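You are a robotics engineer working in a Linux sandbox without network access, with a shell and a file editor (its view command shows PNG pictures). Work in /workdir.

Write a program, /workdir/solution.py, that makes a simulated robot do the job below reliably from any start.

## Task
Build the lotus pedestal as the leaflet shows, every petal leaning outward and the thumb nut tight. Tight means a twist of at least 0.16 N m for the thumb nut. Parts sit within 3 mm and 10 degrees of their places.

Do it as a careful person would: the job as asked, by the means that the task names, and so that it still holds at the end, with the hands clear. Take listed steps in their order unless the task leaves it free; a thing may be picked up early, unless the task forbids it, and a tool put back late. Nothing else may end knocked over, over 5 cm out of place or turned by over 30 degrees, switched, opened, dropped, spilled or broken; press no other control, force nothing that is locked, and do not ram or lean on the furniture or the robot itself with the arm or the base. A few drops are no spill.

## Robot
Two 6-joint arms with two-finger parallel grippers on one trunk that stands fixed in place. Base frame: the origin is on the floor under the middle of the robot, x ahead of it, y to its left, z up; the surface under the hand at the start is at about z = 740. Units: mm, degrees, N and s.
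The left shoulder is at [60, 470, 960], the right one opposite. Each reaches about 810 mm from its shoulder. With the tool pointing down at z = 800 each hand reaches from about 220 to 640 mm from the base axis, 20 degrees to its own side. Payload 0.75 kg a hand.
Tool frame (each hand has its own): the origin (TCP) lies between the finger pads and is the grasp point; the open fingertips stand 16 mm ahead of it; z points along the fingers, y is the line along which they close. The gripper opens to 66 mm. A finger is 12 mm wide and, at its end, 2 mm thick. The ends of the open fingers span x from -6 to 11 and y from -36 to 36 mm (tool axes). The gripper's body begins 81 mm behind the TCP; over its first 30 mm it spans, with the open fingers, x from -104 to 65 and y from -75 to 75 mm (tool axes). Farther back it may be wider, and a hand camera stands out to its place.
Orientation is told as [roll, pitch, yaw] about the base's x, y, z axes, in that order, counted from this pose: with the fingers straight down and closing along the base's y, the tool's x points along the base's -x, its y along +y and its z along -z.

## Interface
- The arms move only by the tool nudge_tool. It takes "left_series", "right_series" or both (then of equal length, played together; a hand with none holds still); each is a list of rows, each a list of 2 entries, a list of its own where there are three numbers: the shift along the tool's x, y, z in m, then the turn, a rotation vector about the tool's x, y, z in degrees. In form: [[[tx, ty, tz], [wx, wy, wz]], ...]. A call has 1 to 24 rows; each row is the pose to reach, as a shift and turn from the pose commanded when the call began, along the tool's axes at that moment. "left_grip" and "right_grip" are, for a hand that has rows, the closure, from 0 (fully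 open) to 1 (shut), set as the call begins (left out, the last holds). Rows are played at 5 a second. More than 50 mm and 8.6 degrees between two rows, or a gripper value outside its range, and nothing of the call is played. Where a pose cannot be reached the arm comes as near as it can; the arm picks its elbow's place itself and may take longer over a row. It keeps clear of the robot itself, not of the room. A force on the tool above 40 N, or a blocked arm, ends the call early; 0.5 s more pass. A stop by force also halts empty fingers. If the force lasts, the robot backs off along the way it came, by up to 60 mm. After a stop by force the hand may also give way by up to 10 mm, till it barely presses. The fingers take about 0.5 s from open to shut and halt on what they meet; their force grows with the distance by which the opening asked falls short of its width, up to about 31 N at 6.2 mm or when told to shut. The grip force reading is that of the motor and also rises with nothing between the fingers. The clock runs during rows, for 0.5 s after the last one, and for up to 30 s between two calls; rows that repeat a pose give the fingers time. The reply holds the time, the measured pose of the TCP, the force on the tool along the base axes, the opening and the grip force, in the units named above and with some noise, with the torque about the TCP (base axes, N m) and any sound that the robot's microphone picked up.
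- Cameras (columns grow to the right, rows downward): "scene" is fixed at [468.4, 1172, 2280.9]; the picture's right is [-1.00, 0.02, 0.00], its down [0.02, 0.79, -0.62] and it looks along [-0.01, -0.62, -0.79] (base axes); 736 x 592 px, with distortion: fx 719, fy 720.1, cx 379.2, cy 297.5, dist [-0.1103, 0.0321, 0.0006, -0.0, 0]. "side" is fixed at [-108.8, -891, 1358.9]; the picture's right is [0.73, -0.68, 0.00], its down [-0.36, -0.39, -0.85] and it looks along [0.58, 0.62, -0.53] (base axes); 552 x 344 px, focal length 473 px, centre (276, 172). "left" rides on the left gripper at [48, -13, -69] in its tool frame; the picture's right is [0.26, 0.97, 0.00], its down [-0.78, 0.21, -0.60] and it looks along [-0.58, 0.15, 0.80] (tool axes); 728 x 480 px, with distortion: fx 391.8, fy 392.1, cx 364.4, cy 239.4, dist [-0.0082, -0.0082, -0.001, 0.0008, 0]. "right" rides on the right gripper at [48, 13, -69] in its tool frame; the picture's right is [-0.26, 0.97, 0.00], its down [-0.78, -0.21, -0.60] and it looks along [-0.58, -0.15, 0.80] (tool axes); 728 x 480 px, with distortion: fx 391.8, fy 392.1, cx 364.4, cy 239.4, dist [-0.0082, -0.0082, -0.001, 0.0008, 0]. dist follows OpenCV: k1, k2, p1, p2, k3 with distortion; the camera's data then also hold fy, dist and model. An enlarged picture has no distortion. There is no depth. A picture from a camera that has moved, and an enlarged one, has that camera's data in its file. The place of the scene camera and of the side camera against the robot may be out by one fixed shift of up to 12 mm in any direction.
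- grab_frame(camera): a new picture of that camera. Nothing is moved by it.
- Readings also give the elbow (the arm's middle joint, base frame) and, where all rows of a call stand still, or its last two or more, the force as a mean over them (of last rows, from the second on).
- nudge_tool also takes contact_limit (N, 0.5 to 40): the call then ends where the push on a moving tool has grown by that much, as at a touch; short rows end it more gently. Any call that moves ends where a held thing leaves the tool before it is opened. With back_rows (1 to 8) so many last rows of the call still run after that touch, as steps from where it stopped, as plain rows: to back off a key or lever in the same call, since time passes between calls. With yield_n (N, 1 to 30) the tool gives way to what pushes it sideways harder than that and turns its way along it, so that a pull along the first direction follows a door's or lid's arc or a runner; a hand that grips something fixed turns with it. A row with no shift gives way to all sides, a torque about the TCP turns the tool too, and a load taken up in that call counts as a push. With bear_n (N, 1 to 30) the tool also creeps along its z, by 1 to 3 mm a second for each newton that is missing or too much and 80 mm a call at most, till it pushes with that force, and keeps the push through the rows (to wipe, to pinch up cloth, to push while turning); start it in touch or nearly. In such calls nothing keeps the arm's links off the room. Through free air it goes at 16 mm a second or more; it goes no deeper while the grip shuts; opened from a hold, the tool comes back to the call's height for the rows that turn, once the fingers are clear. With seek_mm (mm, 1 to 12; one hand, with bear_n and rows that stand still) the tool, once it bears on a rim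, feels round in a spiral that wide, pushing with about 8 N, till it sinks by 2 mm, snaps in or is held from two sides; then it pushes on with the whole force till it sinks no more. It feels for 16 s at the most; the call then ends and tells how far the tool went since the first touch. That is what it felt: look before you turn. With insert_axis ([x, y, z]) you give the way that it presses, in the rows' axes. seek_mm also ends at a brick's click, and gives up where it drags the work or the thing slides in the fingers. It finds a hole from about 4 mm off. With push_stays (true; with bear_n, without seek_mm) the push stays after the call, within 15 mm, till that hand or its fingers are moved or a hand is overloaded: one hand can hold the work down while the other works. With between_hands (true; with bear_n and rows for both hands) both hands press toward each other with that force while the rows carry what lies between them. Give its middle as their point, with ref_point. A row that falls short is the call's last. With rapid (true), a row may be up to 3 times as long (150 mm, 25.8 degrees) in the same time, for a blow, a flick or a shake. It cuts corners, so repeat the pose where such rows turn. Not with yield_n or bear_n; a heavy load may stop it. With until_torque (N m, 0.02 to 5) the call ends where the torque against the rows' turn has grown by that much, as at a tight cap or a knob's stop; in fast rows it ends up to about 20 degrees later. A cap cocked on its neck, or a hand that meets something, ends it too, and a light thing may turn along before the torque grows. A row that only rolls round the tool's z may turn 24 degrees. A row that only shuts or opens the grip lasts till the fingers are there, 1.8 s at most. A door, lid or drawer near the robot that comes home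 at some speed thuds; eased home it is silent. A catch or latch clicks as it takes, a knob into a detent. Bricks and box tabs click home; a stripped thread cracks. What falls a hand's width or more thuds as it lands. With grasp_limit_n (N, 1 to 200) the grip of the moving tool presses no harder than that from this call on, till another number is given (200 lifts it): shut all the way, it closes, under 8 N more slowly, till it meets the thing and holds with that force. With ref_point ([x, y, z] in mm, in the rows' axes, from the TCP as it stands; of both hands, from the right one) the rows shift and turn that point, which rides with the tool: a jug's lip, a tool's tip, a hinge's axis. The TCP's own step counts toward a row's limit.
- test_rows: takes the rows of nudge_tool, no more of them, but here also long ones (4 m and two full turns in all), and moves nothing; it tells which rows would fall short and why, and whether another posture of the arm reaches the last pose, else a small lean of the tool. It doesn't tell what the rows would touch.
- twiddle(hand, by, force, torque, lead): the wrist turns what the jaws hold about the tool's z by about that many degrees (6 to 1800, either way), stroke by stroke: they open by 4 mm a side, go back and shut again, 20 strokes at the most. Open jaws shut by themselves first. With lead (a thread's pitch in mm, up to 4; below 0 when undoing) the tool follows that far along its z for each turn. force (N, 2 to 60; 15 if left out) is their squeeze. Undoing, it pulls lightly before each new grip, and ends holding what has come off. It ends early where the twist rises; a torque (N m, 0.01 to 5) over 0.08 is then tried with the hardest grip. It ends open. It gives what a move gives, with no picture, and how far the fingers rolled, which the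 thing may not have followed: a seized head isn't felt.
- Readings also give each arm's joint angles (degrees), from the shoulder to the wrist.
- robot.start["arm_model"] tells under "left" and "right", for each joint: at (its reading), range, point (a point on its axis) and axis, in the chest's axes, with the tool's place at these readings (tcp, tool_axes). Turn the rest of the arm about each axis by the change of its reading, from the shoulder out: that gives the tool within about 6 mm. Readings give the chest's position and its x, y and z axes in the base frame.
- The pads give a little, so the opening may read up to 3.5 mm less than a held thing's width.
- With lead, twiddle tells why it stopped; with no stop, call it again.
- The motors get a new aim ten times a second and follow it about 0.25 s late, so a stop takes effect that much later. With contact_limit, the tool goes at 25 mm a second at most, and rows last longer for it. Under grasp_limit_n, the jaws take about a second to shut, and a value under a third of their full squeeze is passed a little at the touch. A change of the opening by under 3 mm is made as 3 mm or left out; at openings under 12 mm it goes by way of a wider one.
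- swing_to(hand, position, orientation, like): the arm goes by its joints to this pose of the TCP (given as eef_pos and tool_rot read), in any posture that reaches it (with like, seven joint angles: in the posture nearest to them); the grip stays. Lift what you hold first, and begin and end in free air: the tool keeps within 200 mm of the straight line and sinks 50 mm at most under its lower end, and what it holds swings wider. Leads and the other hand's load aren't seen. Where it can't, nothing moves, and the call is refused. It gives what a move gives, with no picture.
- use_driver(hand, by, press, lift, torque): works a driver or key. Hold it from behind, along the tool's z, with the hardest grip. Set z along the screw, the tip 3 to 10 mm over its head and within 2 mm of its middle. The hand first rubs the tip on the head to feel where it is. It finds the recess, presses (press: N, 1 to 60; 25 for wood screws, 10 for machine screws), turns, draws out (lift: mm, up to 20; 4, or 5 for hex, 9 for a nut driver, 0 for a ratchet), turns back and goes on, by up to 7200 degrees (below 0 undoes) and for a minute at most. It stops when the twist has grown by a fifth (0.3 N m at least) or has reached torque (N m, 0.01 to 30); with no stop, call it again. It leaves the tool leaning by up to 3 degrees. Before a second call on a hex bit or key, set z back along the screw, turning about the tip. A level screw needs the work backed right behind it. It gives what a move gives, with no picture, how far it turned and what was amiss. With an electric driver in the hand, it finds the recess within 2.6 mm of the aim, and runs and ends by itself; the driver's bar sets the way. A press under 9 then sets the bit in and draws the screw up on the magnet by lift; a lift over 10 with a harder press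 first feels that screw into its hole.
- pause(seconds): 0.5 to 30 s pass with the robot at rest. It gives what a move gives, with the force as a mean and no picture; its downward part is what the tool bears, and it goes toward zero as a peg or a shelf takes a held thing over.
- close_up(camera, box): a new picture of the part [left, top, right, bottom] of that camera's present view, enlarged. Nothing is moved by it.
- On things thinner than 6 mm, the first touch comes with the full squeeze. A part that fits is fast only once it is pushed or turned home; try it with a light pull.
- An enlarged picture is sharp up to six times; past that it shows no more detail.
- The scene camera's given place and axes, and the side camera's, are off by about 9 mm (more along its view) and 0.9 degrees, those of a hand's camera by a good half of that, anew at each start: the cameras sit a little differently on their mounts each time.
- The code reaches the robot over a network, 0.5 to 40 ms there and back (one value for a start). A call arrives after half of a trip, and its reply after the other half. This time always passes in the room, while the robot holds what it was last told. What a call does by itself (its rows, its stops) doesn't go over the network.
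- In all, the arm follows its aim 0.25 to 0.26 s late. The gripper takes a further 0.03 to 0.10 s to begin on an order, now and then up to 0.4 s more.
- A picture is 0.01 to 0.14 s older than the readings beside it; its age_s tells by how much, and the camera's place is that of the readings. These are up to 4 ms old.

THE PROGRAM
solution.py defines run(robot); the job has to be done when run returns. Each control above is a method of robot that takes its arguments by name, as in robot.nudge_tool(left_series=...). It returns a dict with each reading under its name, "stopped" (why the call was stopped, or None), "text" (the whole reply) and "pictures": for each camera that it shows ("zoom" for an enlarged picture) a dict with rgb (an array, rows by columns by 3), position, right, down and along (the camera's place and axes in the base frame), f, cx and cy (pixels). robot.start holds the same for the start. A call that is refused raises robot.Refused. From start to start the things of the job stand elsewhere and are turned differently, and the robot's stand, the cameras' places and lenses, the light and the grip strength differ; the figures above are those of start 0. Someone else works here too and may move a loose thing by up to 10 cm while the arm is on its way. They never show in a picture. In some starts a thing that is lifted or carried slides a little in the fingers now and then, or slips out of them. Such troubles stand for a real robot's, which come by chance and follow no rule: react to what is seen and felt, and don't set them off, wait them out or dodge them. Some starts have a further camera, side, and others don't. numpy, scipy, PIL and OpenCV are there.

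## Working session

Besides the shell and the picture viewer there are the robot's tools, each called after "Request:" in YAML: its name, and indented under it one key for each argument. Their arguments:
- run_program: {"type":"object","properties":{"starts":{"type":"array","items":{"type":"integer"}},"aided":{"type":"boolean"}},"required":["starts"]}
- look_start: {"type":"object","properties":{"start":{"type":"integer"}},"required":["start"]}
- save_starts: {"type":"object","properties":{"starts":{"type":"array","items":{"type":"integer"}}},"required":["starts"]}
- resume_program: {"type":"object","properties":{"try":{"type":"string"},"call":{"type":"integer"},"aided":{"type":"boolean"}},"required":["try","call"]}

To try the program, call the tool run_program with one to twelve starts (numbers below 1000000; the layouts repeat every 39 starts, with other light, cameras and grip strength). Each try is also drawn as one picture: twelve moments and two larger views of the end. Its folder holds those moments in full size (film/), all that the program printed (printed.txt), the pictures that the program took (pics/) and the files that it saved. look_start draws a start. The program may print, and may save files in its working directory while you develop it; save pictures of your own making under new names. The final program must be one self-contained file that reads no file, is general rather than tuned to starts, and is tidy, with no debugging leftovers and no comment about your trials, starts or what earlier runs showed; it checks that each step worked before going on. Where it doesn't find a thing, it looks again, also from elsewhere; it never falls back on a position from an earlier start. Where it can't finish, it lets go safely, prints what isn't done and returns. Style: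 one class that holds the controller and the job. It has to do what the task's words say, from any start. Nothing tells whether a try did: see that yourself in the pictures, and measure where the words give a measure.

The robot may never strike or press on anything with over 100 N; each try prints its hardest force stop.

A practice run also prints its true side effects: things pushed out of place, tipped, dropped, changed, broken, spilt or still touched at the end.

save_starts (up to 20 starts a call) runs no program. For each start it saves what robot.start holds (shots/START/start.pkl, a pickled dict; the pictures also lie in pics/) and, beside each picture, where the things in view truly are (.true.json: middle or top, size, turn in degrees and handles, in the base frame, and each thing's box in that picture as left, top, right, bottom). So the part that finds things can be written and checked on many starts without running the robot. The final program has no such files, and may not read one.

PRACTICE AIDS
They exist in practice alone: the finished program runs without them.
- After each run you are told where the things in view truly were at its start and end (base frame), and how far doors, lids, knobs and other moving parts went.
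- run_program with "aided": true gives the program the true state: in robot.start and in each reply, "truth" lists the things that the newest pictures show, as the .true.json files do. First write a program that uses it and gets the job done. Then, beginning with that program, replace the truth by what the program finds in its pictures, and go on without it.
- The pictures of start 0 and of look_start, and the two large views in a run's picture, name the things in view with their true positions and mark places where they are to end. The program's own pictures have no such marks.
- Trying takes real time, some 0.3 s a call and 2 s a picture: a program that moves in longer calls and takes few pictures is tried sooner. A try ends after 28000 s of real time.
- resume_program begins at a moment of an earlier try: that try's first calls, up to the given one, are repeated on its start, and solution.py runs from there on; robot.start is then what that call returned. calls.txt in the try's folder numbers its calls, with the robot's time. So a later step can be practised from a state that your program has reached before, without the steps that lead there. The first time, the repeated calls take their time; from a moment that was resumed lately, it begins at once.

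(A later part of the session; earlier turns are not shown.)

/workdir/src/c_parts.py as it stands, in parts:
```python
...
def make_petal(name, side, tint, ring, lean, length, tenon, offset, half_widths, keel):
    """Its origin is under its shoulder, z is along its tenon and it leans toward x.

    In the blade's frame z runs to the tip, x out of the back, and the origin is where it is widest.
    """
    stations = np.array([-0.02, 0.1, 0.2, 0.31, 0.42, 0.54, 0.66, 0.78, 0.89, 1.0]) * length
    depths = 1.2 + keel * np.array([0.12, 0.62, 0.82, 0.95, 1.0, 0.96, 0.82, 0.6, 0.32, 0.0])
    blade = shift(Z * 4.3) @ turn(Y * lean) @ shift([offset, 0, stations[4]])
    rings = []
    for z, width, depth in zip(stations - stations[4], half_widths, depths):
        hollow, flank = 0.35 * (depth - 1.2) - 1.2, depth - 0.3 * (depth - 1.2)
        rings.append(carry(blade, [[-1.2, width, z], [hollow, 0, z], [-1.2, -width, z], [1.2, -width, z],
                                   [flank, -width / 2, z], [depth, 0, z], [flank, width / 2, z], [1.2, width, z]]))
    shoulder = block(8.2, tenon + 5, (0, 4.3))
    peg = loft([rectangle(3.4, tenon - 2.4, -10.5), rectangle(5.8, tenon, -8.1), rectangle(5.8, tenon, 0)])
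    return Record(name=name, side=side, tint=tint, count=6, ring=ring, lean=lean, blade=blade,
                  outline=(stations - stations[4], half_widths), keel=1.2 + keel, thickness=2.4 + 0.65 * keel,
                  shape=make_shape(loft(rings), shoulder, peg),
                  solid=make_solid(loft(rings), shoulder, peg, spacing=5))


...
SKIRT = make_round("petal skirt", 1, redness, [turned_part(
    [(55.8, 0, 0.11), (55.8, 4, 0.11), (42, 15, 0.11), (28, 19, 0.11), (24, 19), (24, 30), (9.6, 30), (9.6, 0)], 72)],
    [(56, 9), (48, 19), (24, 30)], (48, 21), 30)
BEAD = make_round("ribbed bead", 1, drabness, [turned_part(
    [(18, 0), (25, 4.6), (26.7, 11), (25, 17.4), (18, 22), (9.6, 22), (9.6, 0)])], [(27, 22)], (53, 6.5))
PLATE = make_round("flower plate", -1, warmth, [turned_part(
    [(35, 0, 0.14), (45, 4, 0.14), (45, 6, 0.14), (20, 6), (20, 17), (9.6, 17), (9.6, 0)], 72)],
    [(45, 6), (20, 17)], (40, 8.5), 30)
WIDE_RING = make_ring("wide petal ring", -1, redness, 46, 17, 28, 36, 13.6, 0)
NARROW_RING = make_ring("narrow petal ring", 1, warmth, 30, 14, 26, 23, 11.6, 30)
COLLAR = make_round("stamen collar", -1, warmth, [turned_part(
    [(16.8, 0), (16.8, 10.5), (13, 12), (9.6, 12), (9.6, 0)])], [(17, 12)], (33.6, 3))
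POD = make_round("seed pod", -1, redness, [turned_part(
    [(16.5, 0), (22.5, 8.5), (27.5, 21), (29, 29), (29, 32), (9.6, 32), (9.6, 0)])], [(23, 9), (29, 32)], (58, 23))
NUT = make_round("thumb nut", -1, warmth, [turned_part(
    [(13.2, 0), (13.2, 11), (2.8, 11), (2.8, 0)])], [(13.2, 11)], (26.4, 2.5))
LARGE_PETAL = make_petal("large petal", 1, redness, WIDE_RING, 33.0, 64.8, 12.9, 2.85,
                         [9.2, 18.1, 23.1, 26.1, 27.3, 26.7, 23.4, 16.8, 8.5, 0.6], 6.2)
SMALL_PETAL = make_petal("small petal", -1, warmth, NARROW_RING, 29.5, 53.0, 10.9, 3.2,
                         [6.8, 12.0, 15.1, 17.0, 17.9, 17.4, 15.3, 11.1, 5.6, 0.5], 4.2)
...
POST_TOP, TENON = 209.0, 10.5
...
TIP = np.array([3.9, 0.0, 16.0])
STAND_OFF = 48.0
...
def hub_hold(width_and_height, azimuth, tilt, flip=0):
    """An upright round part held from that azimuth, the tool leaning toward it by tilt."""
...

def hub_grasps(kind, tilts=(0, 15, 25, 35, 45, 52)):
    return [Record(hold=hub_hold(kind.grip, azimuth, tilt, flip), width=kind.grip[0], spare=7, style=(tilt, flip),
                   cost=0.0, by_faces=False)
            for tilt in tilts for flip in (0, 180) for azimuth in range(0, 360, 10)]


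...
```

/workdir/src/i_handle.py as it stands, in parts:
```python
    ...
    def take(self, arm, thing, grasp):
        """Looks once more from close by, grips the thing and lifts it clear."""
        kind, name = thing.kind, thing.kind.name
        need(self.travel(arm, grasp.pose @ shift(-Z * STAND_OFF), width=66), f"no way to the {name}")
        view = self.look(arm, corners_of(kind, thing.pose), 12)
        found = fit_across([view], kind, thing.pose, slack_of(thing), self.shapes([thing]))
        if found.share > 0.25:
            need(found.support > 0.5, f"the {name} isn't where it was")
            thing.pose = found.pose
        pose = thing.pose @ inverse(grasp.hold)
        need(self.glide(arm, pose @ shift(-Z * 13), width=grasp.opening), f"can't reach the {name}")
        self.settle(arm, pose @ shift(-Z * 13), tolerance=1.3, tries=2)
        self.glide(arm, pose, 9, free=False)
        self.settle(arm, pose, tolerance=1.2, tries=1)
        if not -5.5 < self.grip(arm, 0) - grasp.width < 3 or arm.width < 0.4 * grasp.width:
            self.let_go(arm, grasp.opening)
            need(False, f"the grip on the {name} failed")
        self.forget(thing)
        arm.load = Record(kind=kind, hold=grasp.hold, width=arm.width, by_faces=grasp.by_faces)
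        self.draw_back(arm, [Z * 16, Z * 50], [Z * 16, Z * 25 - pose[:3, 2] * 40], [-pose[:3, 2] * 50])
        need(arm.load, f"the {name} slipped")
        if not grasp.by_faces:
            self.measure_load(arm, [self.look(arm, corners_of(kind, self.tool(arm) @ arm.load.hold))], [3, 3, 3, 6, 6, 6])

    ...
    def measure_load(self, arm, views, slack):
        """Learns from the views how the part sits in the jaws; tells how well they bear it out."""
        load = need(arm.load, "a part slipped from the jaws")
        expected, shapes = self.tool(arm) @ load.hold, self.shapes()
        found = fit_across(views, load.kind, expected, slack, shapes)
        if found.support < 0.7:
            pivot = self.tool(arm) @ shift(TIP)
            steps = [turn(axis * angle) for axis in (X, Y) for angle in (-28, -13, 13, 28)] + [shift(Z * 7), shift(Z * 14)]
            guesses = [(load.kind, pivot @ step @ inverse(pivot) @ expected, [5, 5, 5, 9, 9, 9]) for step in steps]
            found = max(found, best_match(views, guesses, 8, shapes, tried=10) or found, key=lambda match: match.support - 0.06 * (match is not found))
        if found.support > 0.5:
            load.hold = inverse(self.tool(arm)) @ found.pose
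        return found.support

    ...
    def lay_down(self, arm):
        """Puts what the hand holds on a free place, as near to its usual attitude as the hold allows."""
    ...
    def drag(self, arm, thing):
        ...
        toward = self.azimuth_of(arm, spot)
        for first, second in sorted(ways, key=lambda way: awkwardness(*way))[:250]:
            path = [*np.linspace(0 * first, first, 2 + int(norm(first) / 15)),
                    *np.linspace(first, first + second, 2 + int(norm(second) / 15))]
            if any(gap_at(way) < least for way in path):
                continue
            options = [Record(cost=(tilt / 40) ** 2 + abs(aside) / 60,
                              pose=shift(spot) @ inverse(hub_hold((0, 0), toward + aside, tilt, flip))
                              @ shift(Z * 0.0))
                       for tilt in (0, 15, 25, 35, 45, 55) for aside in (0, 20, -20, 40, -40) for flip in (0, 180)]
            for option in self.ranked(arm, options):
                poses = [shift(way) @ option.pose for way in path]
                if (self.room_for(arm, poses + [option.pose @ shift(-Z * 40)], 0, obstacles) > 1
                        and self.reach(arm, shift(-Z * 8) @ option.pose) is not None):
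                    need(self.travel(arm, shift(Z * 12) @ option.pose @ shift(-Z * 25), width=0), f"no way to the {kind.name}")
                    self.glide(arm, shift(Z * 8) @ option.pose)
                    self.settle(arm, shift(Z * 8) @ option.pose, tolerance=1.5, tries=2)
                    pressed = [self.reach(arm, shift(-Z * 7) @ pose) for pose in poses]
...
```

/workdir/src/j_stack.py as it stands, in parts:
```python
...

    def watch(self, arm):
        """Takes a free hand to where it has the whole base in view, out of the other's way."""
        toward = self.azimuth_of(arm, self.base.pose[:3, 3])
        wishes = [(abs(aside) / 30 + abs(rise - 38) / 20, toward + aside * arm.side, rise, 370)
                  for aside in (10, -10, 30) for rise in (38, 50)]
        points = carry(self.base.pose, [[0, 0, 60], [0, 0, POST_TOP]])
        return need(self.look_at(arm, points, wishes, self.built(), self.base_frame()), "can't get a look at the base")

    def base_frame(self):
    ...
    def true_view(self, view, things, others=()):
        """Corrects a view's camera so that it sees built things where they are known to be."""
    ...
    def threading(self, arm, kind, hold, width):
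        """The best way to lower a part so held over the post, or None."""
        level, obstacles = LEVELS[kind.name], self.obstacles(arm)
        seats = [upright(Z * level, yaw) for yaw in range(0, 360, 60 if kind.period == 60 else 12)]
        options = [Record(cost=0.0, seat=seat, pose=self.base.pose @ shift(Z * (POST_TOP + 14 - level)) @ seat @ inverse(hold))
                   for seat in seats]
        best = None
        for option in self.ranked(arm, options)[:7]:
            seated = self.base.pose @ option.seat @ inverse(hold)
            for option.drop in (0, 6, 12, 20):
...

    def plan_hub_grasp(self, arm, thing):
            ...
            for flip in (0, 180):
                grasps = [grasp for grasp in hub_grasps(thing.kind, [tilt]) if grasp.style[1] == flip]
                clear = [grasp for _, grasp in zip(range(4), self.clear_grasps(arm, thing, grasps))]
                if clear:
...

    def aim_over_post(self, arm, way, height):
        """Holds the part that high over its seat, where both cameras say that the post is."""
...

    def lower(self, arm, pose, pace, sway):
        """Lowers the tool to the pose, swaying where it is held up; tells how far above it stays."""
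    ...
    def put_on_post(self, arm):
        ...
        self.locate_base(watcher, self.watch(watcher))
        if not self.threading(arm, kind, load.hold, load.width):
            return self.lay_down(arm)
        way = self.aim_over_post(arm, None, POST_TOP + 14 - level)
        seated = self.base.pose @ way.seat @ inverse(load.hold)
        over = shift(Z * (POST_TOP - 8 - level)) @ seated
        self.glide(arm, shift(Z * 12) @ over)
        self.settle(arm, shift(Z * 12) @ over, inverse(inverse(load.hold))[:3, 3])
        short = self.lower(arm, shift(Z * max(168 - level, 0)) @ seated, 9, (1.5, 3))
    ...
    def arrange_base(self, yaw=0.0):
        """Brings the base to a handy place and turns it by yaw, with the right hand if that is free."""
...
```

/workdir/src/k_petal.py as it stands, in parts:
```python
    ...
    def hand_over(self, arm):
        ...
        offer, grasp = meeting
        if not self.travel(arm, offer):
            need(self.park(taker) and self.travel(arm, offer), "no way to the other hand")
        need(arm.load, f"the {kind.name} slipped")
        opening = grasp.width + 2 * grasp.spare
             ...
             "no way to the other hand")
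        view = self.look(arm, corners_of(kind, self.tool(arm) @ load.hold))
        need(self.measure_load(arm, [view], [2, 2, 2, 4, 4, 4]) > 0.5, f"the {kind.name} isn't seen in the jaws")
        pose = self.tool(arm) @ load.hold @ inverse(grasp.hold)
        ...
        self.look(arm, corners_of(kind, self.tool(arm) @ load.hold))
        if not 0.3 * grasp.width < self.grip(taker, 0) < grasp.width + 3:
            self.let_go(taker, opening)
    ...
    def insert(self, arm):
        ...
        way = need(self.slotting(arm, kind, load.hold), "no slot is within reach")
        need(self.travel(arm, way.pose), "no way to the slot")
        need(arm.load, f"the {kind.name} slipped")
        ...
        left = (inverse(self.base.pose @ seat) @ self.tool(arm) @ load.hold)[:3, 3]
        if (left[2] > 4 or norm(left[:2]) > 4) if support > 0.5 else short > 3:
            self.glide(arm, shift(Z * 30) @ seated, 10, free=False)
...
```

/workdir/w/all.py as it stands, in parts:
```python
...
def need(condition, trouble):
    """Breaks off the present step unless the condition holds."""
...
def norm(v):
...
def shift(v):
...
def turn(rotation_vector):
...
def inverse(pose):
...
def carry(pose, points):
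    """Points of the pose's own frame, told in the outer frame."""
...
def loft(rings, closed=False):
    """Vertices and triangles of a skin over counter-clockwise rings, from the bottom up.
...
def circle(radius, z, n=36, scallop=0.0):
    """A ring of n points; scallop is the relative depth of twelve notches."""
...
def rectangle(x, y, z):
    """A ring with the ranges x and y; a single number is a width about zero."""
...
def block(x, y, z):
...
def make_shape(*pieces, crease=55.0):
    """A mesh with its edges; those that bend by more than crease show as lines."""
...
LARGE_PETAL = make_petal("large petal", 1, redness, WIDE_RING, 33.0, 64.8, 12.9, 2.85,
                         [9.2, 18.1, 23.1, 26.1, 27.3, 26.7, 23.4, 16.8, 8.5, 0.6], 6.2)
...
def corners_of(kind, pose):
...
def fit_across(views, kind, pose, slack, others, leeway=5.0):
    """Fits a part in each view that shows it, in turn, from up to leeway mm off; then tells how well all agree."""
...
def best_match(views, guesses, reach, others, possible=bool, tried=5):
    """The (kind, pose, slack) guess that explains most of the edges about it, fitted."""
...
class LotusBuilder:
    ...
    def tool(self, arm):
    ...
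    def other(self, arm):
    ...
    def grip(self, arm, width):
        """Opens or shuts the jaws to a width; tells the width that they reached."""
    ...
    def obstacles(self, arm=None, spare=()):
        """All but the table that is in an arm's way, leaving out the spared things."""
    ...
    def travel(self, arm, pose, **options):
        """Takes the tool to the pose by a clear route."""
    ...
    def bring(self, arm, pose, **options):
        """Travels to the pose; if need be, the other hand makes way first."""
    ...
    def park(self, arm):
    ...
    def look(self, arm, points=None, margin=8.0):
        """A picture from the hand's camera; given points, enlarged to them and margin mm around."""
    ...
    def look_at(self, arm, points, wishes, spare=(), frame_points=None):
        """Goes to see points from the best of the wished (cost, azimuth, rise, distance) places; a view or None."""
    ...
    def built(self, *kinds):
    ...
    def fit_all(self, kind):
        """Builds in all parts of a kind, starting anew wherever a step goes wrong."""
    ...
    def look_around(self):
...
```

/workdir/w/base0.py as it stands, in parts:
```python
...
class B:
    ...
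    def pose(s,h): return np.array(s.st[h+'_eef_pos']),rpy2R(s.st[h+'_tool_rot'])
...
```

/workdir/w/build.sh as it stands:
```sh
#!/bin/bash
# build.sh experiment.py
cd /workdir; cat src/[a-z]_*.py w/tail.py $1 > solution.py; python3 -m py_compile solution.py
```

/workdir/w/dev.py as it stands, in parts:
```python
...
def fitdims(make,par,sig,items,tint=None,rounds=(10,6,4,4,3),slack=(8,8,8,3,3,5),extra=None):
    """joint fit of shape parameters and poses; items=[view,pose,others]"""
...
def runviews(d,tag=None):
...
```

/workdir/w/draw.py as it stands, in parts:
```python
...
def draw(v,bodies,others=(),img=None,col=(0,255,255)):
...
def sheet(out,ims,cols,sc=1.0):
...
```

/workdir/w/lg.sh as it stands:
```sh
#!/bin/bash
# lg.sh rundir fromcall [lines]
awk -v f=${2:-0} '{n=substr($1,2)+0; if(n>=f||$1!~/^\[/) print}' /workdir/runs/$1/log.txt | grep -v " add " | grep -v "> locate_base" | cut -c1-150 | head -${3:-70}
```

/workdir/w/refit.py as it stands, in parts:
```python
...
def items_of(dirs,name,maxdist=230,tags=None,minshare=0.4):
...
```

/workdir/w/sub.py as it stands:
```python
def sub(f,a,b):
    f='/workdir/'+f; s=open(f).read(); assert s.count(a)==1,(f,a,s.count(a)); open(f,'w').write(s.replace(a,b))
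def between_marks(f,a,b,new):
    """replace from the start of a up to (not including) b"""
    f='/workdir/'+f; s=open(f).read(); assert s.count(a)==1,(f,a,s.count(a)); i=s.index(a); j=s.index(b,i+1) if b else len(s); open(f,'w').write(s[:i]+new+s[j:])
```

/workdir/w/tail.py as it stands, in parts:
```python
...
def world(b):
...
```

View /tmp/m.png

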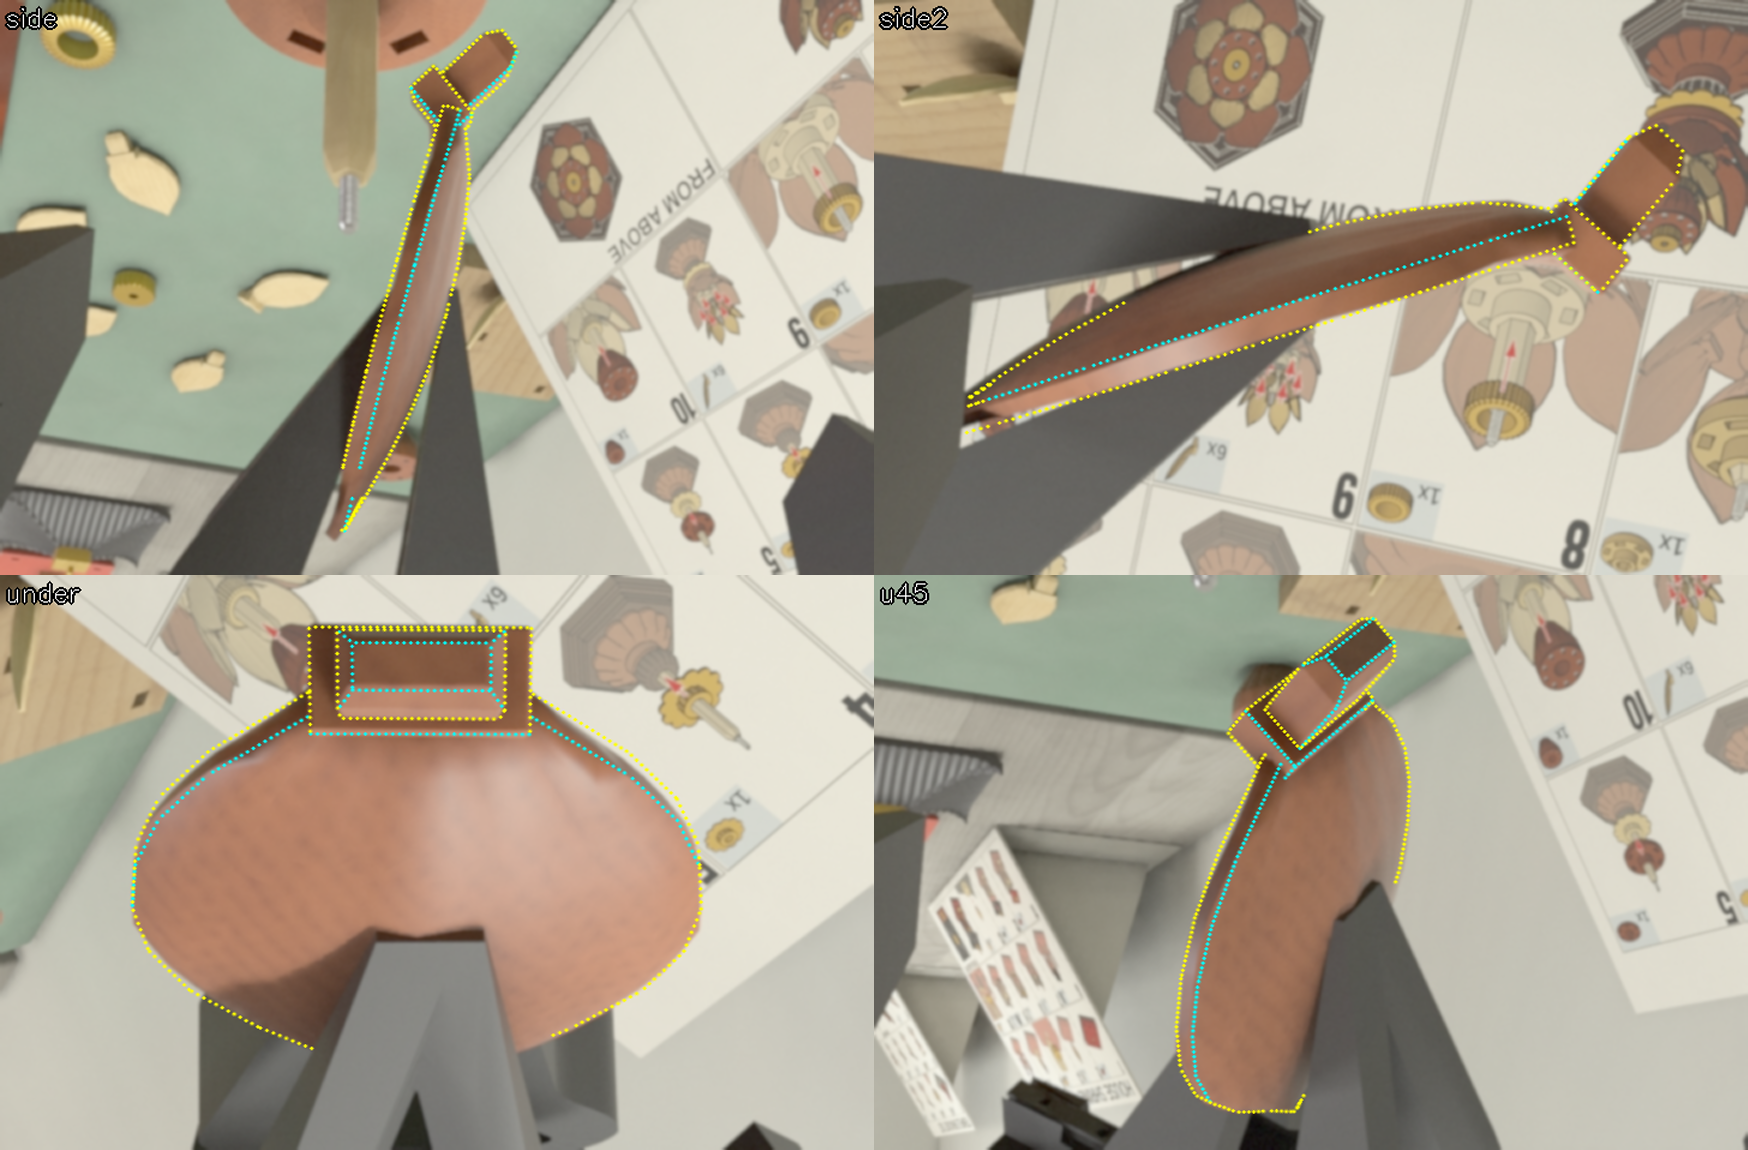

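```bash
cd /workdir; cat >> w/refit.py <<'EOF'
def petal_mesh(p):
    lean,length,offset,z0,flk,sw,sd,th,tw,td,ch,cz,bow,rim0,rim1,keel=p[:16]; hw=p[16:26]; ks=np.r_[p[26:30],1,p[30:34],0]
    s=np.array([-0.02,0.1,0.2,0.31,0.42,0.54,0.66,0.78,0.89,1.0]); stations=s*length
    blade=shift(Z*z0)@turn(Y*lean)@shift([offset,0,stations[4]]); rings=[]
    for t,z,width,k in zip(s,stations-stations[4],hw,ks):
        rim=rim0+(rim1-rim0)*t**2; b=-bow*(t-0.42)**2*3; d=keel*k
        hollow,flank=0.35*d-rim,rim+d*(1-flk)
        rings.append(carry(blade@shift(X*b),[[-rim,width,z],[hollow,0,z],[-rim,-width,z],[rim,-width,z],[flank,-width/2,z],[rim+d,0,z],[flank,width/2,z],[rim,width,z]]))
    return make_shape(loft(rings),block(sd,sw,(0,z0)),loft([rectangle(td-2*ch,tw-2*ch,-th),rectangle(td,tw,-th+cz),rectangle(td,tw,0)]))
EOF
cat > /tmp/a.py <<'EOF'
exec(open('/workdir/w/refit.py').read())
I=[]
for v in runviews('runs/015_start0'):
    W=v.V['world']; P=v.V['tools'][-1]@W['loads'][-1][1]
    f=fit_across([v],LARGE_PETAL,P,[3,3,3,2,2,2],[]); v.covers=[(c,(f.pose@inverse(P)@p if k>1 else p)) for k,(c,p) in enumerate(v.covers)]; I.append([v,f.pose,[]])
I+=items_of(['runs/013_start%d'%s for s in (0,1)],'large petal',230,('take',),0.3)
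par=np.r_[33,64.8,2.85,4.3,.3,17.9,8.2,10.5,12.9,5.8,1.2,2.4,0.5,1.3,0.8,6.2,[9.2,18.1,23.1,26.1,27.3,26.7,23.4,16.8,8.5,0.6],.12,.62,.82,.95,.96,.82,.6,.32]
sig=np.r_[2,2,1,.5,.1,.5,.5,.5,.3,.3,.3,.5,1,.1,.1,1,[.5]*10,[.1]*8]
par,sd,sup=fitdims(petal_mesh,par,sig,I,tint=None,rounds=(10,6,4,4,3),slack=(3,3,3,3,3,3)); print(par,sd,sup)
sheet('/tmp/m.png',[draw(v,[(petal_mesh(par),p)],o,img=bgr(v,.55)) for v,p,o in I[:6]],3,0.8)
EOF
python3 /tmp/a.py
```

```text
[32.27 65.46  3.25  4.19  0.14 17.97  8.08 10.51 13.    5.84  1.18  2.36 -0.27  1.    0.44  6.64  9.67 17.92 23.17 26.14 27.27 26.69 23.5  16.81  8.47  0.66
  0.03  0.59  0.76  0.93  0.98  0.88  0.66  0.38] [0.12 0.29 0.04 0.03 0.01 0.08 0.05 0.05 0.06 0.04 0.02 0.08 0.07 0.01 0.03 0.31 0.07 0.09 0.1  0.11 0.12 0.12 0.11 0.1  0.09 0.09 0.02 0.03 0.04 0.04 0.05
 0.04 0.03 0.02] [0.7  0.66 0.8  0.6  0.59 0.59 0.66 0.66 0.67 0.79 0.77 0.86 0.84]
```

View /tmp/m.png

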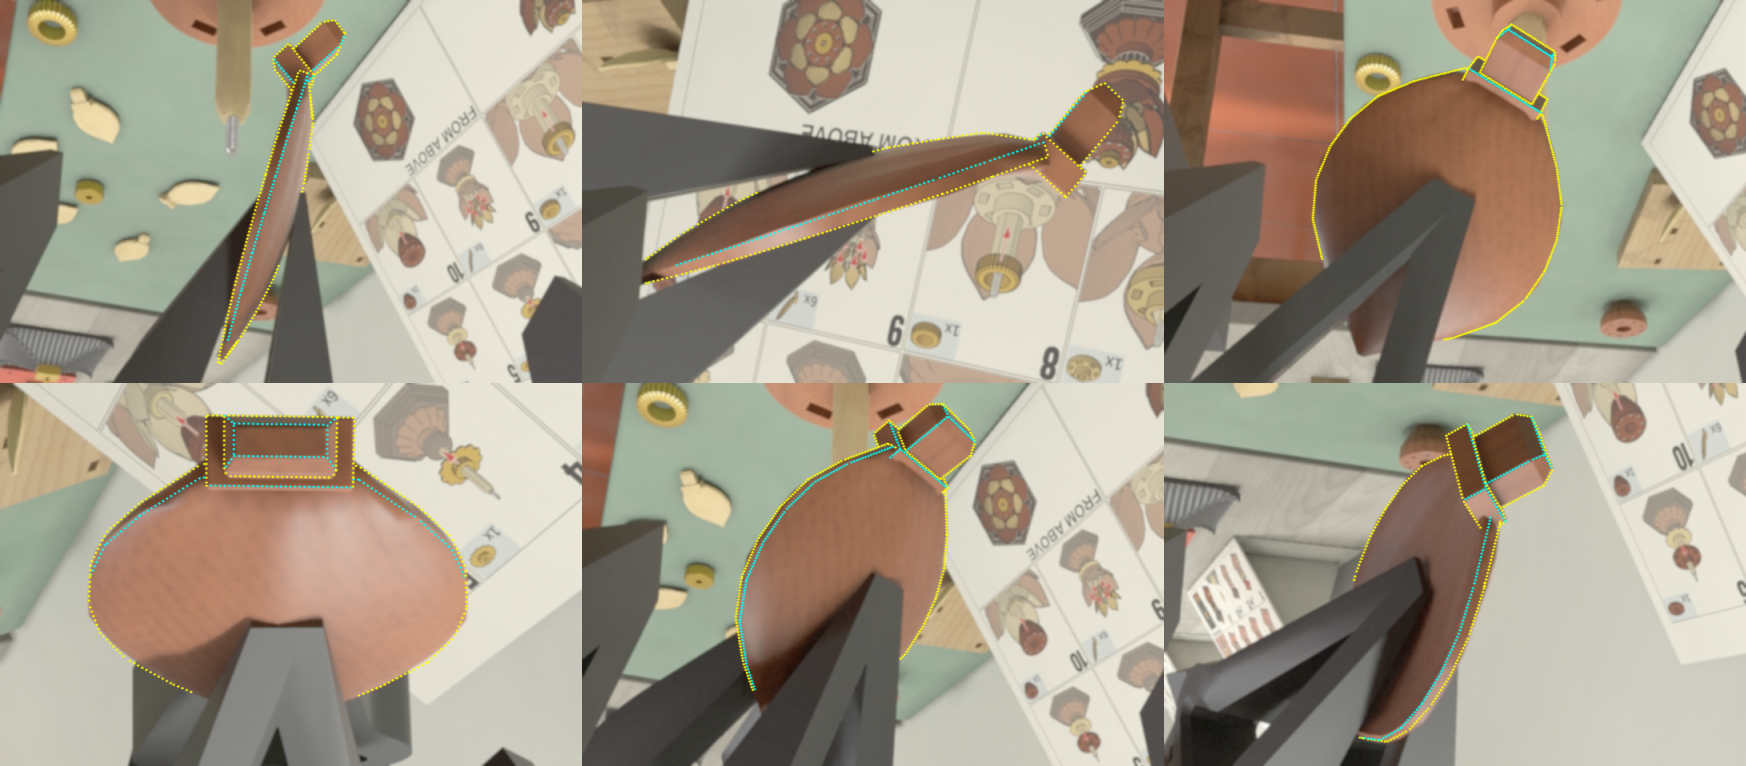

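```bash
cd /workdir; cat > /tmp/e.py <<'EOF'
exec(open('/workdir/w/sub.py').read())
sub('src/c_parts.py','WIDE_RING, 33.0, 64.8, 12.9, 2.85,','WIDE_RING, 32.5, 65.2, 13.0, 3.05,')
sub('src/c_parts.py','depth - 0.3 * (depth - 1.2)','depth - 0.2 * (depth - 1.2)')
between_marks('src/i_handle.py','        if found.support < 0.7:\n            pivot','        if found.support > 0.5:\n            load.hold','''        if found.support < 0.55:
            pivot = self.tool(arm) @ shift(TIP)
            slips = [turn(axis * angle) for axis in (X, Y) for angle in (-28, -13, 13, 28)] + [shift(Z * 7), shift(Z * 14)]
            guesses = [(load.kind, pivot @ slip @ inverse(pivot) @ expected, [5, 5, 5, 9, 9, 9]) for slip in slips]
            slipped = best_match(views, guesses, 8, shapes, lambda match: match.length > 0.6 * found.length, 10)
            found = slipped if slipped and slipped.support > max(found.support + 0.1, 0.6) else found
''')
sub('src/j_stack.py','''    def watch(self, arm):
        """Takes a free hand to where it has the whole base in view, out of the other's way."""''','''    def watch(self, arm, frame_points=None):
        """Takes a free hand to where it has the whole base in view, out of the other's way."""''')
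sub('src/j_stack.py','''        return need(self.look_at(arm, points, wishes, self.built(), self.base_frame()), "can't get a look at the base")''','''        frame_points = self.base_frame() if frame_points is None else frame_points
        return need(self.look_at(arm, points, wishes, self.built(), frame_points), "can't get a look at the base")''')
between_marks('src/j_stack.py','    def aim_over_post(','    def lower(','''    def aim_over_post(self, arm, way):
        """Holds the part just over the post, and measures it against the post with both cameras."""
        load, watcher = arm.load, self.other(arm)
        hover = shift(Z * (POST_TOP + 14 - way.seat[2, 3])) @ self.base.pose @ way.seat
        need(self.bring(arm, hover @ inverse(load.hold)), "no way to the post")
        need(arm.load, f"the {load.kind.name} slipped")
        part = self.tool(arm) @ load.hold
        top = np.vstack([corners_of(load.kind, part), carry(self.base.pose, circle(45, POST_TOP - 90, 6))])
        views = [self.watch(watcher, top), self.look(arm, top)]
        seen = [self.true_view(view, self.built(), [(load.kind.shape, part)]) for view in views]
        need(max(seen) > 0.5, "the post isn't where it was")
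        need(self.measure_load(arm, views, [3, 3, 3, 4, 4, 4]) > 0.5, f"the {load.kind.name} isn't seen in the jaws")

''')
sub('src/j_stack.py','''        if not self.threading(arm, kind, load.hold, load.width):
            return self.lay_down(arm)
        way = self.aim_over_post(arm, None, POST_TOP + 14 - level)
''','''        way = self.threading(arm, kind, load.hold, load.width)
        if way is None:
            return self.lay_down(arm)
        self.aim_over_post(arm, way)
''')
sub('src/j_stack.py','inverse(inverse(load.hold))[:3, 3]','load.hold[:3, 3]')
sub('src/j_stack.py','''LEVELS[kind.name], self.obstacles(arm)''','''LEVELS[kind.name], self.obstacles()''')
sub('src/k_petal.py','''        if not self.travel(arm, offer):
            need(self.park(taker) and self.travel(arm, offer), "no way to the other hand")
''','''        need(self.bring(arm, offer), "no way to the other hand")
''')
sub('src/k_petal.py','''        self.look(arm, corners_of(kind, self.tool(arm) @ load.hold))
        if not 0.3''','''        if not 0.3''')
sub('src/k_petal.py','need(self.travel(arm, way.pose), "no way to the slot")','need(self.bring(arm, way.pose), "no way to the slot")')
sub('src/k_petal.py','''        if (left[2] > 4 or norm(left[:2]) > 4) if support > 0.5 else short > 3:''','''        if short > 4.5 or support > 0.6 and (left[2] > 4.5 or norm(left[:2]) > 4):''')
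sub('src/i_handle.py','need(self.travel(arm, grasp.pose @ shift(-Z * STAND_OFF), width=66)','need(self.bring(arm, grasp.pose @ shift(-Z * STAND_OFF), width=66)')
sub('src/i_handle.py','''
                              @ shift(Z * 0.0))''',''')''')
sub('src/c_parts.py','''def hub_grasps(kind, tilts=(0, 15, 25, 35, 45, 52)):
    return [Record(hold=hub_hold(kind.grip, azimuth, tilt, flip), width=kind.grip[0], spare=7, style=(tilt, flip),
                   cost=0.0, by_faces=False)
            for tilt in tilts for flip in (0, 180) for azimuth in range(0, 360, 10)]''','''def hub_grasps(kind, tilt, flip):
    """The nut is held on the tool's own axis, about which it will be turned."""
    centring = shift(-X * TIP[0] * (kind is NUT and tilt == 0))
    return [Record(hold=centring @ hub_hold(kind.grip, azimuth, tilt, flip), width=kind.grip[0], spare=7,
                   style=(tilt, flip), cost=0.0, by_faces=False) for azimuth in range(0, 360, 10)]''')
sub('src/j_stack.py','''                grasps = [grasp for grasp in hub_grasps(thing.kind, [tilt]) if grasp.style[1] == flip]
''','''                grasps = hub_grasps(thing.kind, tilt, flip)
''')
EOF
python3 /tmp/e.py
cat > w/x3.py <<'EOF'
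PATIENCE=7
def experiment(b):
    b.look_around()
    for kind in (SKIRT,BEAD,PLATE,WIDE_RING): b.fit_all(kind)
    b.arrange_base()
    for kind in (LARGE_PETAL,NARROW_RING,COLLAR,SMALL_PETAL,POD): b.fit_all(kind)
    CHECK[SPY.n]=world(b)
EOF
w/build.sh w/x3.py
```

```text
(no output)
```

Request:
run_program:
  starts: [0,1,2,3]
  aided: true

```text
start 0: the program ran to its end; ended at 620 s after 298 calls; force stops 0; side effects: none; picture: runs/016_start0/film.png
truly, at the start (base frame, mm): pedestal base middle [421.0, -49.0, 844.0], turned 85.0 degrees; petal skirt middle [459.0, 117.0, 755.0], turned -80.0 degrees; ribbed bead middle [318.0, 150.0, 751.0], turned -112.0 degrees; flower plate middle [428.0, -215.0, 748.0], turned -106.0 degrees; wide petal ring middle [460.0, -337.0, 754.0], turned 94.0 degrees; narrow petal ring middle [389.0, 254.0, 753.0], turned 179.0 degrees; stamen collar middle [325.0, -241.0, 746.0], turned -163.0 degrees; seed pod middle [642.0, -602.0, 757.0], turned -84.0 degrees; large petal middle [717.0, 190.0, 746.0], turned -80.0 degrees; large petal middle [727.0, 291.0, 773.0], turned 22.0 degrees; large petal middle [385.0, 415.0, 746.0], turned 79.0 degrees; large petal middle [492.0, 269.0, 746.0], turned -12.0 degrees; large petal middle [720.0, 379.0, 746.0], turned -79.0 degrees; large petal middle [507.0, 475.0, 746.0], turned 54.0 degrees; small petal middle [597.0, -334.0, 777.0], turned -172.0 degrees; small petal middle [461.0, -551.0, 746.0], turned -101.0 degrees
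truly, at the end (base frame, mm): pedestal base middle [420.0, -48.0, 844.0], turned 85.0 degrees; petal skirt middle [420.0, -48.0, 781.0], turned -125.0 degrees; ribbed bead middle [421.0, -49.0, 807.0], turned 172.0 degrees; flower plate middle [428.0, -215.0, 748.0], turned -106.0 degrees; wide petal ring middle [460.0, -337.0, 754.0], turned 94.0 degrees; narrow petal ring middle [389.0, 254.0, 753.0], turned 179.0 degrees; stamen collar middle [325.0, -241.0, 746.0], turned -163.0 degrees; seed pod middle [642.0, -602.0, 757.0], turned -84.0 degrees; large petal middle [717.0, 190.0, 746.0], turned -80.0 degrees; large petal middle [727.0, 291.0, 773.0], turned 22.0 degrees; large petal middle [385.0, 415.0, 746.0], turned 79.0 degrees; large petal middle [492.0, 269.0, 746.0], turned -12.0 degrees; large petal middle [720.0, 379.0, 746.0], turned -79.0 degrees; large petal middle [507.0, 475.0, 746.0], turned 54.0 degrees; small petal middle [597.0, -334.0, 777.0], turned -172.0 degrees; small petal middle [461.0, -551.0, 746.0], turned -101.0 degrees
gave up: the ribbed bead isn't where it was
built 1 calls 298 sim 620.2 real 879 cpu 198

start 1: the program ran to its end; ended at 576 s after 291 calls; force stops 0; side effects: none; picture: runs/016_start1/film.png
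truly, at the start (base frame, mm): pedestal base middle [390.0, 21.0, 844.0], turned -82.0 degrees; petal skirt middle [469.0, 263.0, 755.0], turned 95.0 degrees; ribbed bead middle [345.0, 282.0, 751.0], turned -124.0 degrees; flower plate middle [471.0, -141.0, 748.0], turned -89.0 degrees; wide petal ring middle [452.0, -293.0, 754.0], turned -88.0 degrees; narrow petal ring middle [361.0, 182.0, 753.0], turned 175.0 degrees; stamen collar middle [399.0, -430.0, 746.0], turned -173.0 degrees; seed pod middle [541.0, -507.0, 757.0], turned 174.0 degrees; large petal middle [721.0, 389.0, 746.0], turned -83.0 degrees; large petal middle [566.0, 538.0, 746.0], turned 13.0 degrees; large petal middle [385.0, 414.0, 746.0], turned 27.0 degrees; large petal middle [466.0, 401.0, 746.0], turned -94.0 degrees; large petal middle [707.0, 307.0, 746.0], turned 80.0 degrees; large petal middle [377.0, 509.0, 746.0], turned -97.0 degrees; small petal middle [528.0, -264.0, 746.0], turned 105.0 degrees; small petal middle [368.0, -209.0, 746.0], turned -104.0 degrees
truly, at the end (base frame, mm): pedestal base middle [390.0, 20.0, 844.0], turned -82.0 degrees; petal skirt middle [391.0, 21.0, 781.0], turned 87.0 degrees; ribbed bead middle [390.0, 20.0, 807.0], turned -62.0 degrees; flower plate middle [471.0, -141.0, 748.0], turned -89.0 degrees; wide petal ring middle [452.0, -293.0, 754.0], turned -88.0 degrees; narrow petal ring middle [361.0, 182.0, 753.0], turned 175.0 degrees; stamen collar middle [399.0, -430.0, 746.0], turned -173.0 degrees; seed pod middle [541.0, -507.0, 757.0], turned 174.0 degrees; large petal middle [721.0, 389.0, 746.0], turned -83.0 degrees; large petal middle [566.0, 538.0, 746.0], turned 13.0 degrees; large petal middle [385.0, 414.0, 746.0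], turned 27.0 degrees; large petal middle [466.0, 401.0, 746.0], turned -94.0 degrees; large petal middle [707.0, 307.0, 746.0], turned 80.0 degrees; large petal middle [377.0, 509.0, 746.0], turned -97.0 degrees; small petal middle [528.0, -264.0, 746.0], turned 105.0 degrees; small petal middle [368.0, -209.0, 746.0], turned -104.0 degrees
gave up: no ribbed bead is to be seen
built 1 calls 291 sim 576.0 real 889 cpu 239

start 2: the program ran to its end; ended at 205 s after 126 calls; force stops 0; side effects: lotus skirt is still touched; lotus skirt does not stay where it was left; picture: runs/016_start2/film.png
truly, at the start (base frame, mm): pedestal base middle [400.0, -90.0, 844.0], turned -60.0 degrees; petal skirt middle [400.0, 85.0, 755.0], turned -90.0 degrees; ribbed bead middle [404.0, 204.0, 751.0], turned 157.0 degrees; flower plate middle [400.0, -267.0, 748.0], turned -82.0 degrees; wide petal ring middle [415.0, -382.0, 754.0], turned -92.0 degrees; narrow petal ring middle [290.0, 133.0, 753.0], turned -77.0 degrees; stamen collar middle [300.0, -360.0, 746.0], turned -40.0 degrees; seed pod middle [587.0, -589.0, 757.0], turned 107.0 degrees; large petal middle [530.0, 429.0, 746.0], turned 0.0 degrees; large petal middle [662.0, 222.0, 746.0], turned -101.0 degrees; large petal middle [524.0, 174.0, 781.0], turned 180.0 degrees; large petal middle [461.0, 323.0, 746.0], turned 8.0 degrees; large petal middle [664.0, 305.0, 746.0], turned -144.0 degrees; large petal middle [350.0, 380.0, 746.0], turned -124.0 degrees; small petal middle [310.0, -516.0, 746.0], turned 18.0 degrees; small petal middle [444.0, -535.0, 746.0], turned 24.0 degrees
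truly, at the end (base frame, mm): pedestal base middle [361.0, -66.0, 844.0], turned -62.0 degrees; petal skirt middle [345.0, -92.0, 997.0], turned -144.0 degrees; ribbed bead middle [404.0, 204.0, 751.0], turned 157.0 degrees; flower plate middle [400.0, -267.0, 748.0], turned -82.0 degrees; wide petal ring middle [415.0, -382.0, 754.0], turned -92.0 degrees; narrow petal ring middle [290.0, 133.0, 753.0], turned -77.0 degrees; stamen collar middle [300.0, -360.0, 746.0], turned -40.0 degrees; seed pod middle [587.0, -589.0, 757.0], turned 107.0 degrees; large petal middle [530.0, 429.0, 746.0], turned 0.0 degrees; large petal middle [662.0, 222.0, 746.0], turned -101.0 degrees; large petal middle [524.0, 174.0, 781.0], turned 180.0 degrees; large petal middle [461.0, 323.0, 746.0], turned 8.0 degrees; large petal middle [664.0, 305.0, 746.0], turned -144.0 degrees; large petal middle [350.0, 380.0, 746.0], turned -124.0 degrees; small petal middle [310.0, -516.0, 746.0], turned 18.0 degrees; small petal middle [444.0, -535.0, 746.0], turned 24.0 degrees
gave up: the petal skirt isn't seen in the jaws
built 0 calls 126 sim 204.7 real 685 cpu 389

start 3: the program ran to its end; ended at 195 s after 112 calls; force stops 0; side effects: none; picture: runs/016_start3/film.png
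truly, at the start (base frame, mm): pedestal base middle [368.0, 69.0, 844.0], turned 72.0 degrees; petal skirt middle [313.0, 301.0, 755.0], turned 88.0 degrees; ribbed bead middle [308.0, 444.0, 751.0], turned -25.0 degrees; flower plate middle [418.0, -106.0, 748.0], turned -92.0 degrees; wide petal ring middle [440.0, -299.0, 754.0], turned 176.0 degrees; narrow petal ring middle [432.0, 412.0, 753.0], turned 162.0 degrees; stamen collar middle [317.0, -127.0, 746.0], turned -140.0 degrees; seed pod middle [449.0, -419.0, 757.0], turned 155.0 degrees; large petal middle [507.0, 534.0, 746.0], turned -11.0 degrees; large petal middle [397.0, 595.0, 746.0], turned 89.0 degrees; large petal middle [413.0, 269.0, 746.0], turned 105.0 degrees; large petal middle [665.0, 502.0, 746.0], turned -49.0 degrees; large petal middle [665.0, 390.0, 746.0], turned -133.0 degrees; large petal middle [594.0, 324.0, 781.0], turned 180.0 degrees; small petal middle [361.0, -202.0, 746.0], turned 155.0 degrees; small petal middle [321.0, -456.0, 746.0], turned -150.0 degrees
truly, at the end (base frame, mm): pedestal base middle [417.0, 272.0, 844.0], turned 67.0 degrees; petal skirt middle [417.0, 273.0, 781.0], turned -22.0 degrees; ribbed bead middle [308.0, 444.0, 751.0], turned -25.0 degrees; flower plate middle [418.0, -106.0, 748.0], turned -92.0 degrees; wide petal ring middle [440.0, -299.0, 754.0], turned 176.0 degrees; narrow petal ring middle [437.0, 433.0, 753.0], turned 158.0 degrees; stamen collar middle [317.0, -127.0, 746.0], turned -140.0 degrees; seed pod middle [449.0, -419.0, 757.0], turned 155.0 degrees; large petal middle [507.0, 534.0, 746.0], turned -11.0 degrees; large petal middle [397.0, 595.0, 746.0], turned 89.0 degrees; large petal middle [435.0, 373.0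, 746.0], turned 140.0 degrees; large petal middle [665.0, 502.0, 746.0], turned -49.0 degrees; large petal middle [665.0, 390.0, 746.0], turned -133.0 degrees; large petal middle [594.0, 324.0, 781.0], turned 180.0 degrees; small petal middle [361.0, -202.0, 746.0], turned 155.0 degrees; small petal middle [321.0, -456.0, 746.0], turned -150.0 degrees
gave up: row 4 steps farther than a row can; nothing moved
built 1 calls 112 sim 193.9 real 278 cpu 39
```

```bash
cd /workdir; w/lg.sh 016_start0 106 18; echo; w/lg.sh 016_start2 76 20; echo; w/lg.sh 016_start3 88 26; cd runs; python3 ../w/mont.py /tmp/m.png 3 0.7 $(grep -m1 -A3 "confirm_seated right ribbed" 016_start0/log.txt | tail -1 | awk '{printf "016_start0/d%04d.jpg",substr($1,2)}') $(ls 016_start2/d*.jpg | sed -n '5,9p')
```

```text
[111 200s]  true_view view110 -> 0.68
[111 200s]  true_view view111 -> 0.83
[111 200s]  measure_load left -> 0.84 [0.2 0.6 0.2 0.1 0.1 0.0]
[115 203s]  settle left -> 1.35
[116 205s]  lower left -> -1.82
[117 208s]  lower left -> 0.89
[118 209s]  grip left -> 64.70
[119 211s]  > confirm_seated right ribbed bead [0.0 0.0 56.0 0.0 0.0 -108.0]
[120 211s]   true_view view120 -> 0.74
[120 211s]   !! confirm_seated RuntimeError("the ribbed bead isn't on its seat")
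[120 211s] > fetch ribbed bead
[120 211s]  > search_for ribbed bead
[120 211s]   > survey left 30.40
[137 237s]   > survey right 30.40
[154 263s]  > inspect left ribbed bead@[549.7 111.9 748.6]
[158 298s]   identify_afresh ribbed bead@[549.7 111.9 748.6] -> ribbed bead@[549.7 111.9 748.6]
[158 298s]   !! inspect RuntimeError("the ribbed bead isn't where it was")
[158 298s] > fetch ribbed bead

[76 155s]   grip left -> 47.30
[78 156s]   measure_load left -> 0.81 [-0.2 -0.1 0.2 0.3 0.0 0.4]
[78 156s] > put_on_post left
[85 163s]  true_view view84 -> 0.51
[85 163s]  true_view view85 -> 0.00
[85 163s]  measure_load left -> 0.41 [0.0 0.0 0.0 0.0 0.0 0.0]
[85 163s]  !! put_on_post RuntimeError("the petal skirt isn't seen in the jaws")
[85 163s] > put_on_post left
[92 167s]  true_view view91 -> 0.49
[92 167s]  true_view view92 -> 0.00
[92 167s]  !! put_on_post RuntimeError("the post isn't where it was")
[92 167s] > put_on_post left
[99 170s]  true_view view98 -> 0.52
[99 170s]  true_view view99 -> 0.00
[99 170s]  measure_load left -> 0.42 [0.0 0.0 0.0 0.0 0.0 0.0]
[99 170s]  !! put_on_post RuntimeError("the petal skirt isn't seen in the jaws")
[99 170s] > put_on_post left
[102 171s]   !! locate_base RuntimeError("the base isn't to be seen")
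[102 171s] > put_on_post left
[109 178s]  true_view view108 -> 0.54

[90 164s]  settle left -> 1.94
[91 166s]  lower left -> -3.32
[92 169s]  lower left -> 0.06
[93 170s]  grip left -> 58.50
[94 171s]  > confirm_seated right petal skirt [0.0 0.0 26.0 0.0 0.0 -120.0]
[95 171s]   true_view view95 -> 0.74
[95 171s] > fetch ribbed bead
[95 171s]  > inspect left ribbed bead@[305.2 445.5 737.7]
[98 178s]  plan_hub_grasp left -> {width=53 style=(45,180) cost=1.67 opening=66 room=7.32}
[98 178s]  > take left ribbed bead@[305.2 445.5 737.7] {width=53 style=(45,180) cost=1.67 opening=66 room=7.32}
[99 178s]   !! take Refused('row 1 steps farther than a row can; nothing moved')
[99 178s] > fetch ribbed bead
[99 178s]  > inspect left ribbed bead@[305.2 445.5 737.7]
[103 185s]   !! inspect Refused('row 1 steps farther than a row can; nothing moved')
[103 185s] > fetch ribbed bead
[103 185s]  > inspect left ribbed bead@[305.2 445.5 737.7]
[104 185s]   !! inspect Refused('row 4 steps farther than a row can; nothing moved')
[104 185s] > fetch ribbed bead
[104 185s]  > inspect left ribbed bead@[305.2 445.5 737.7]
[107 189s]   !! inspect Refused('row 1 steps farther than a row can; nothing moved')
[107 189s] > fetch ribbed bead
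[107 189s]  > inspect left ribbed bead@[305.2 445.5 737.7]
[108 189s]   !! inspect Refused('row 4 steps farther than a row can; nothing moved')
[108 189s] > fetch ribbed bead
[108 189s]  > inspect left ribbed bead@[305.2 445.5 737.7]
[111 194s]   !! inspect Refused('row 1 steps farther than a row can; nothing moved')
```

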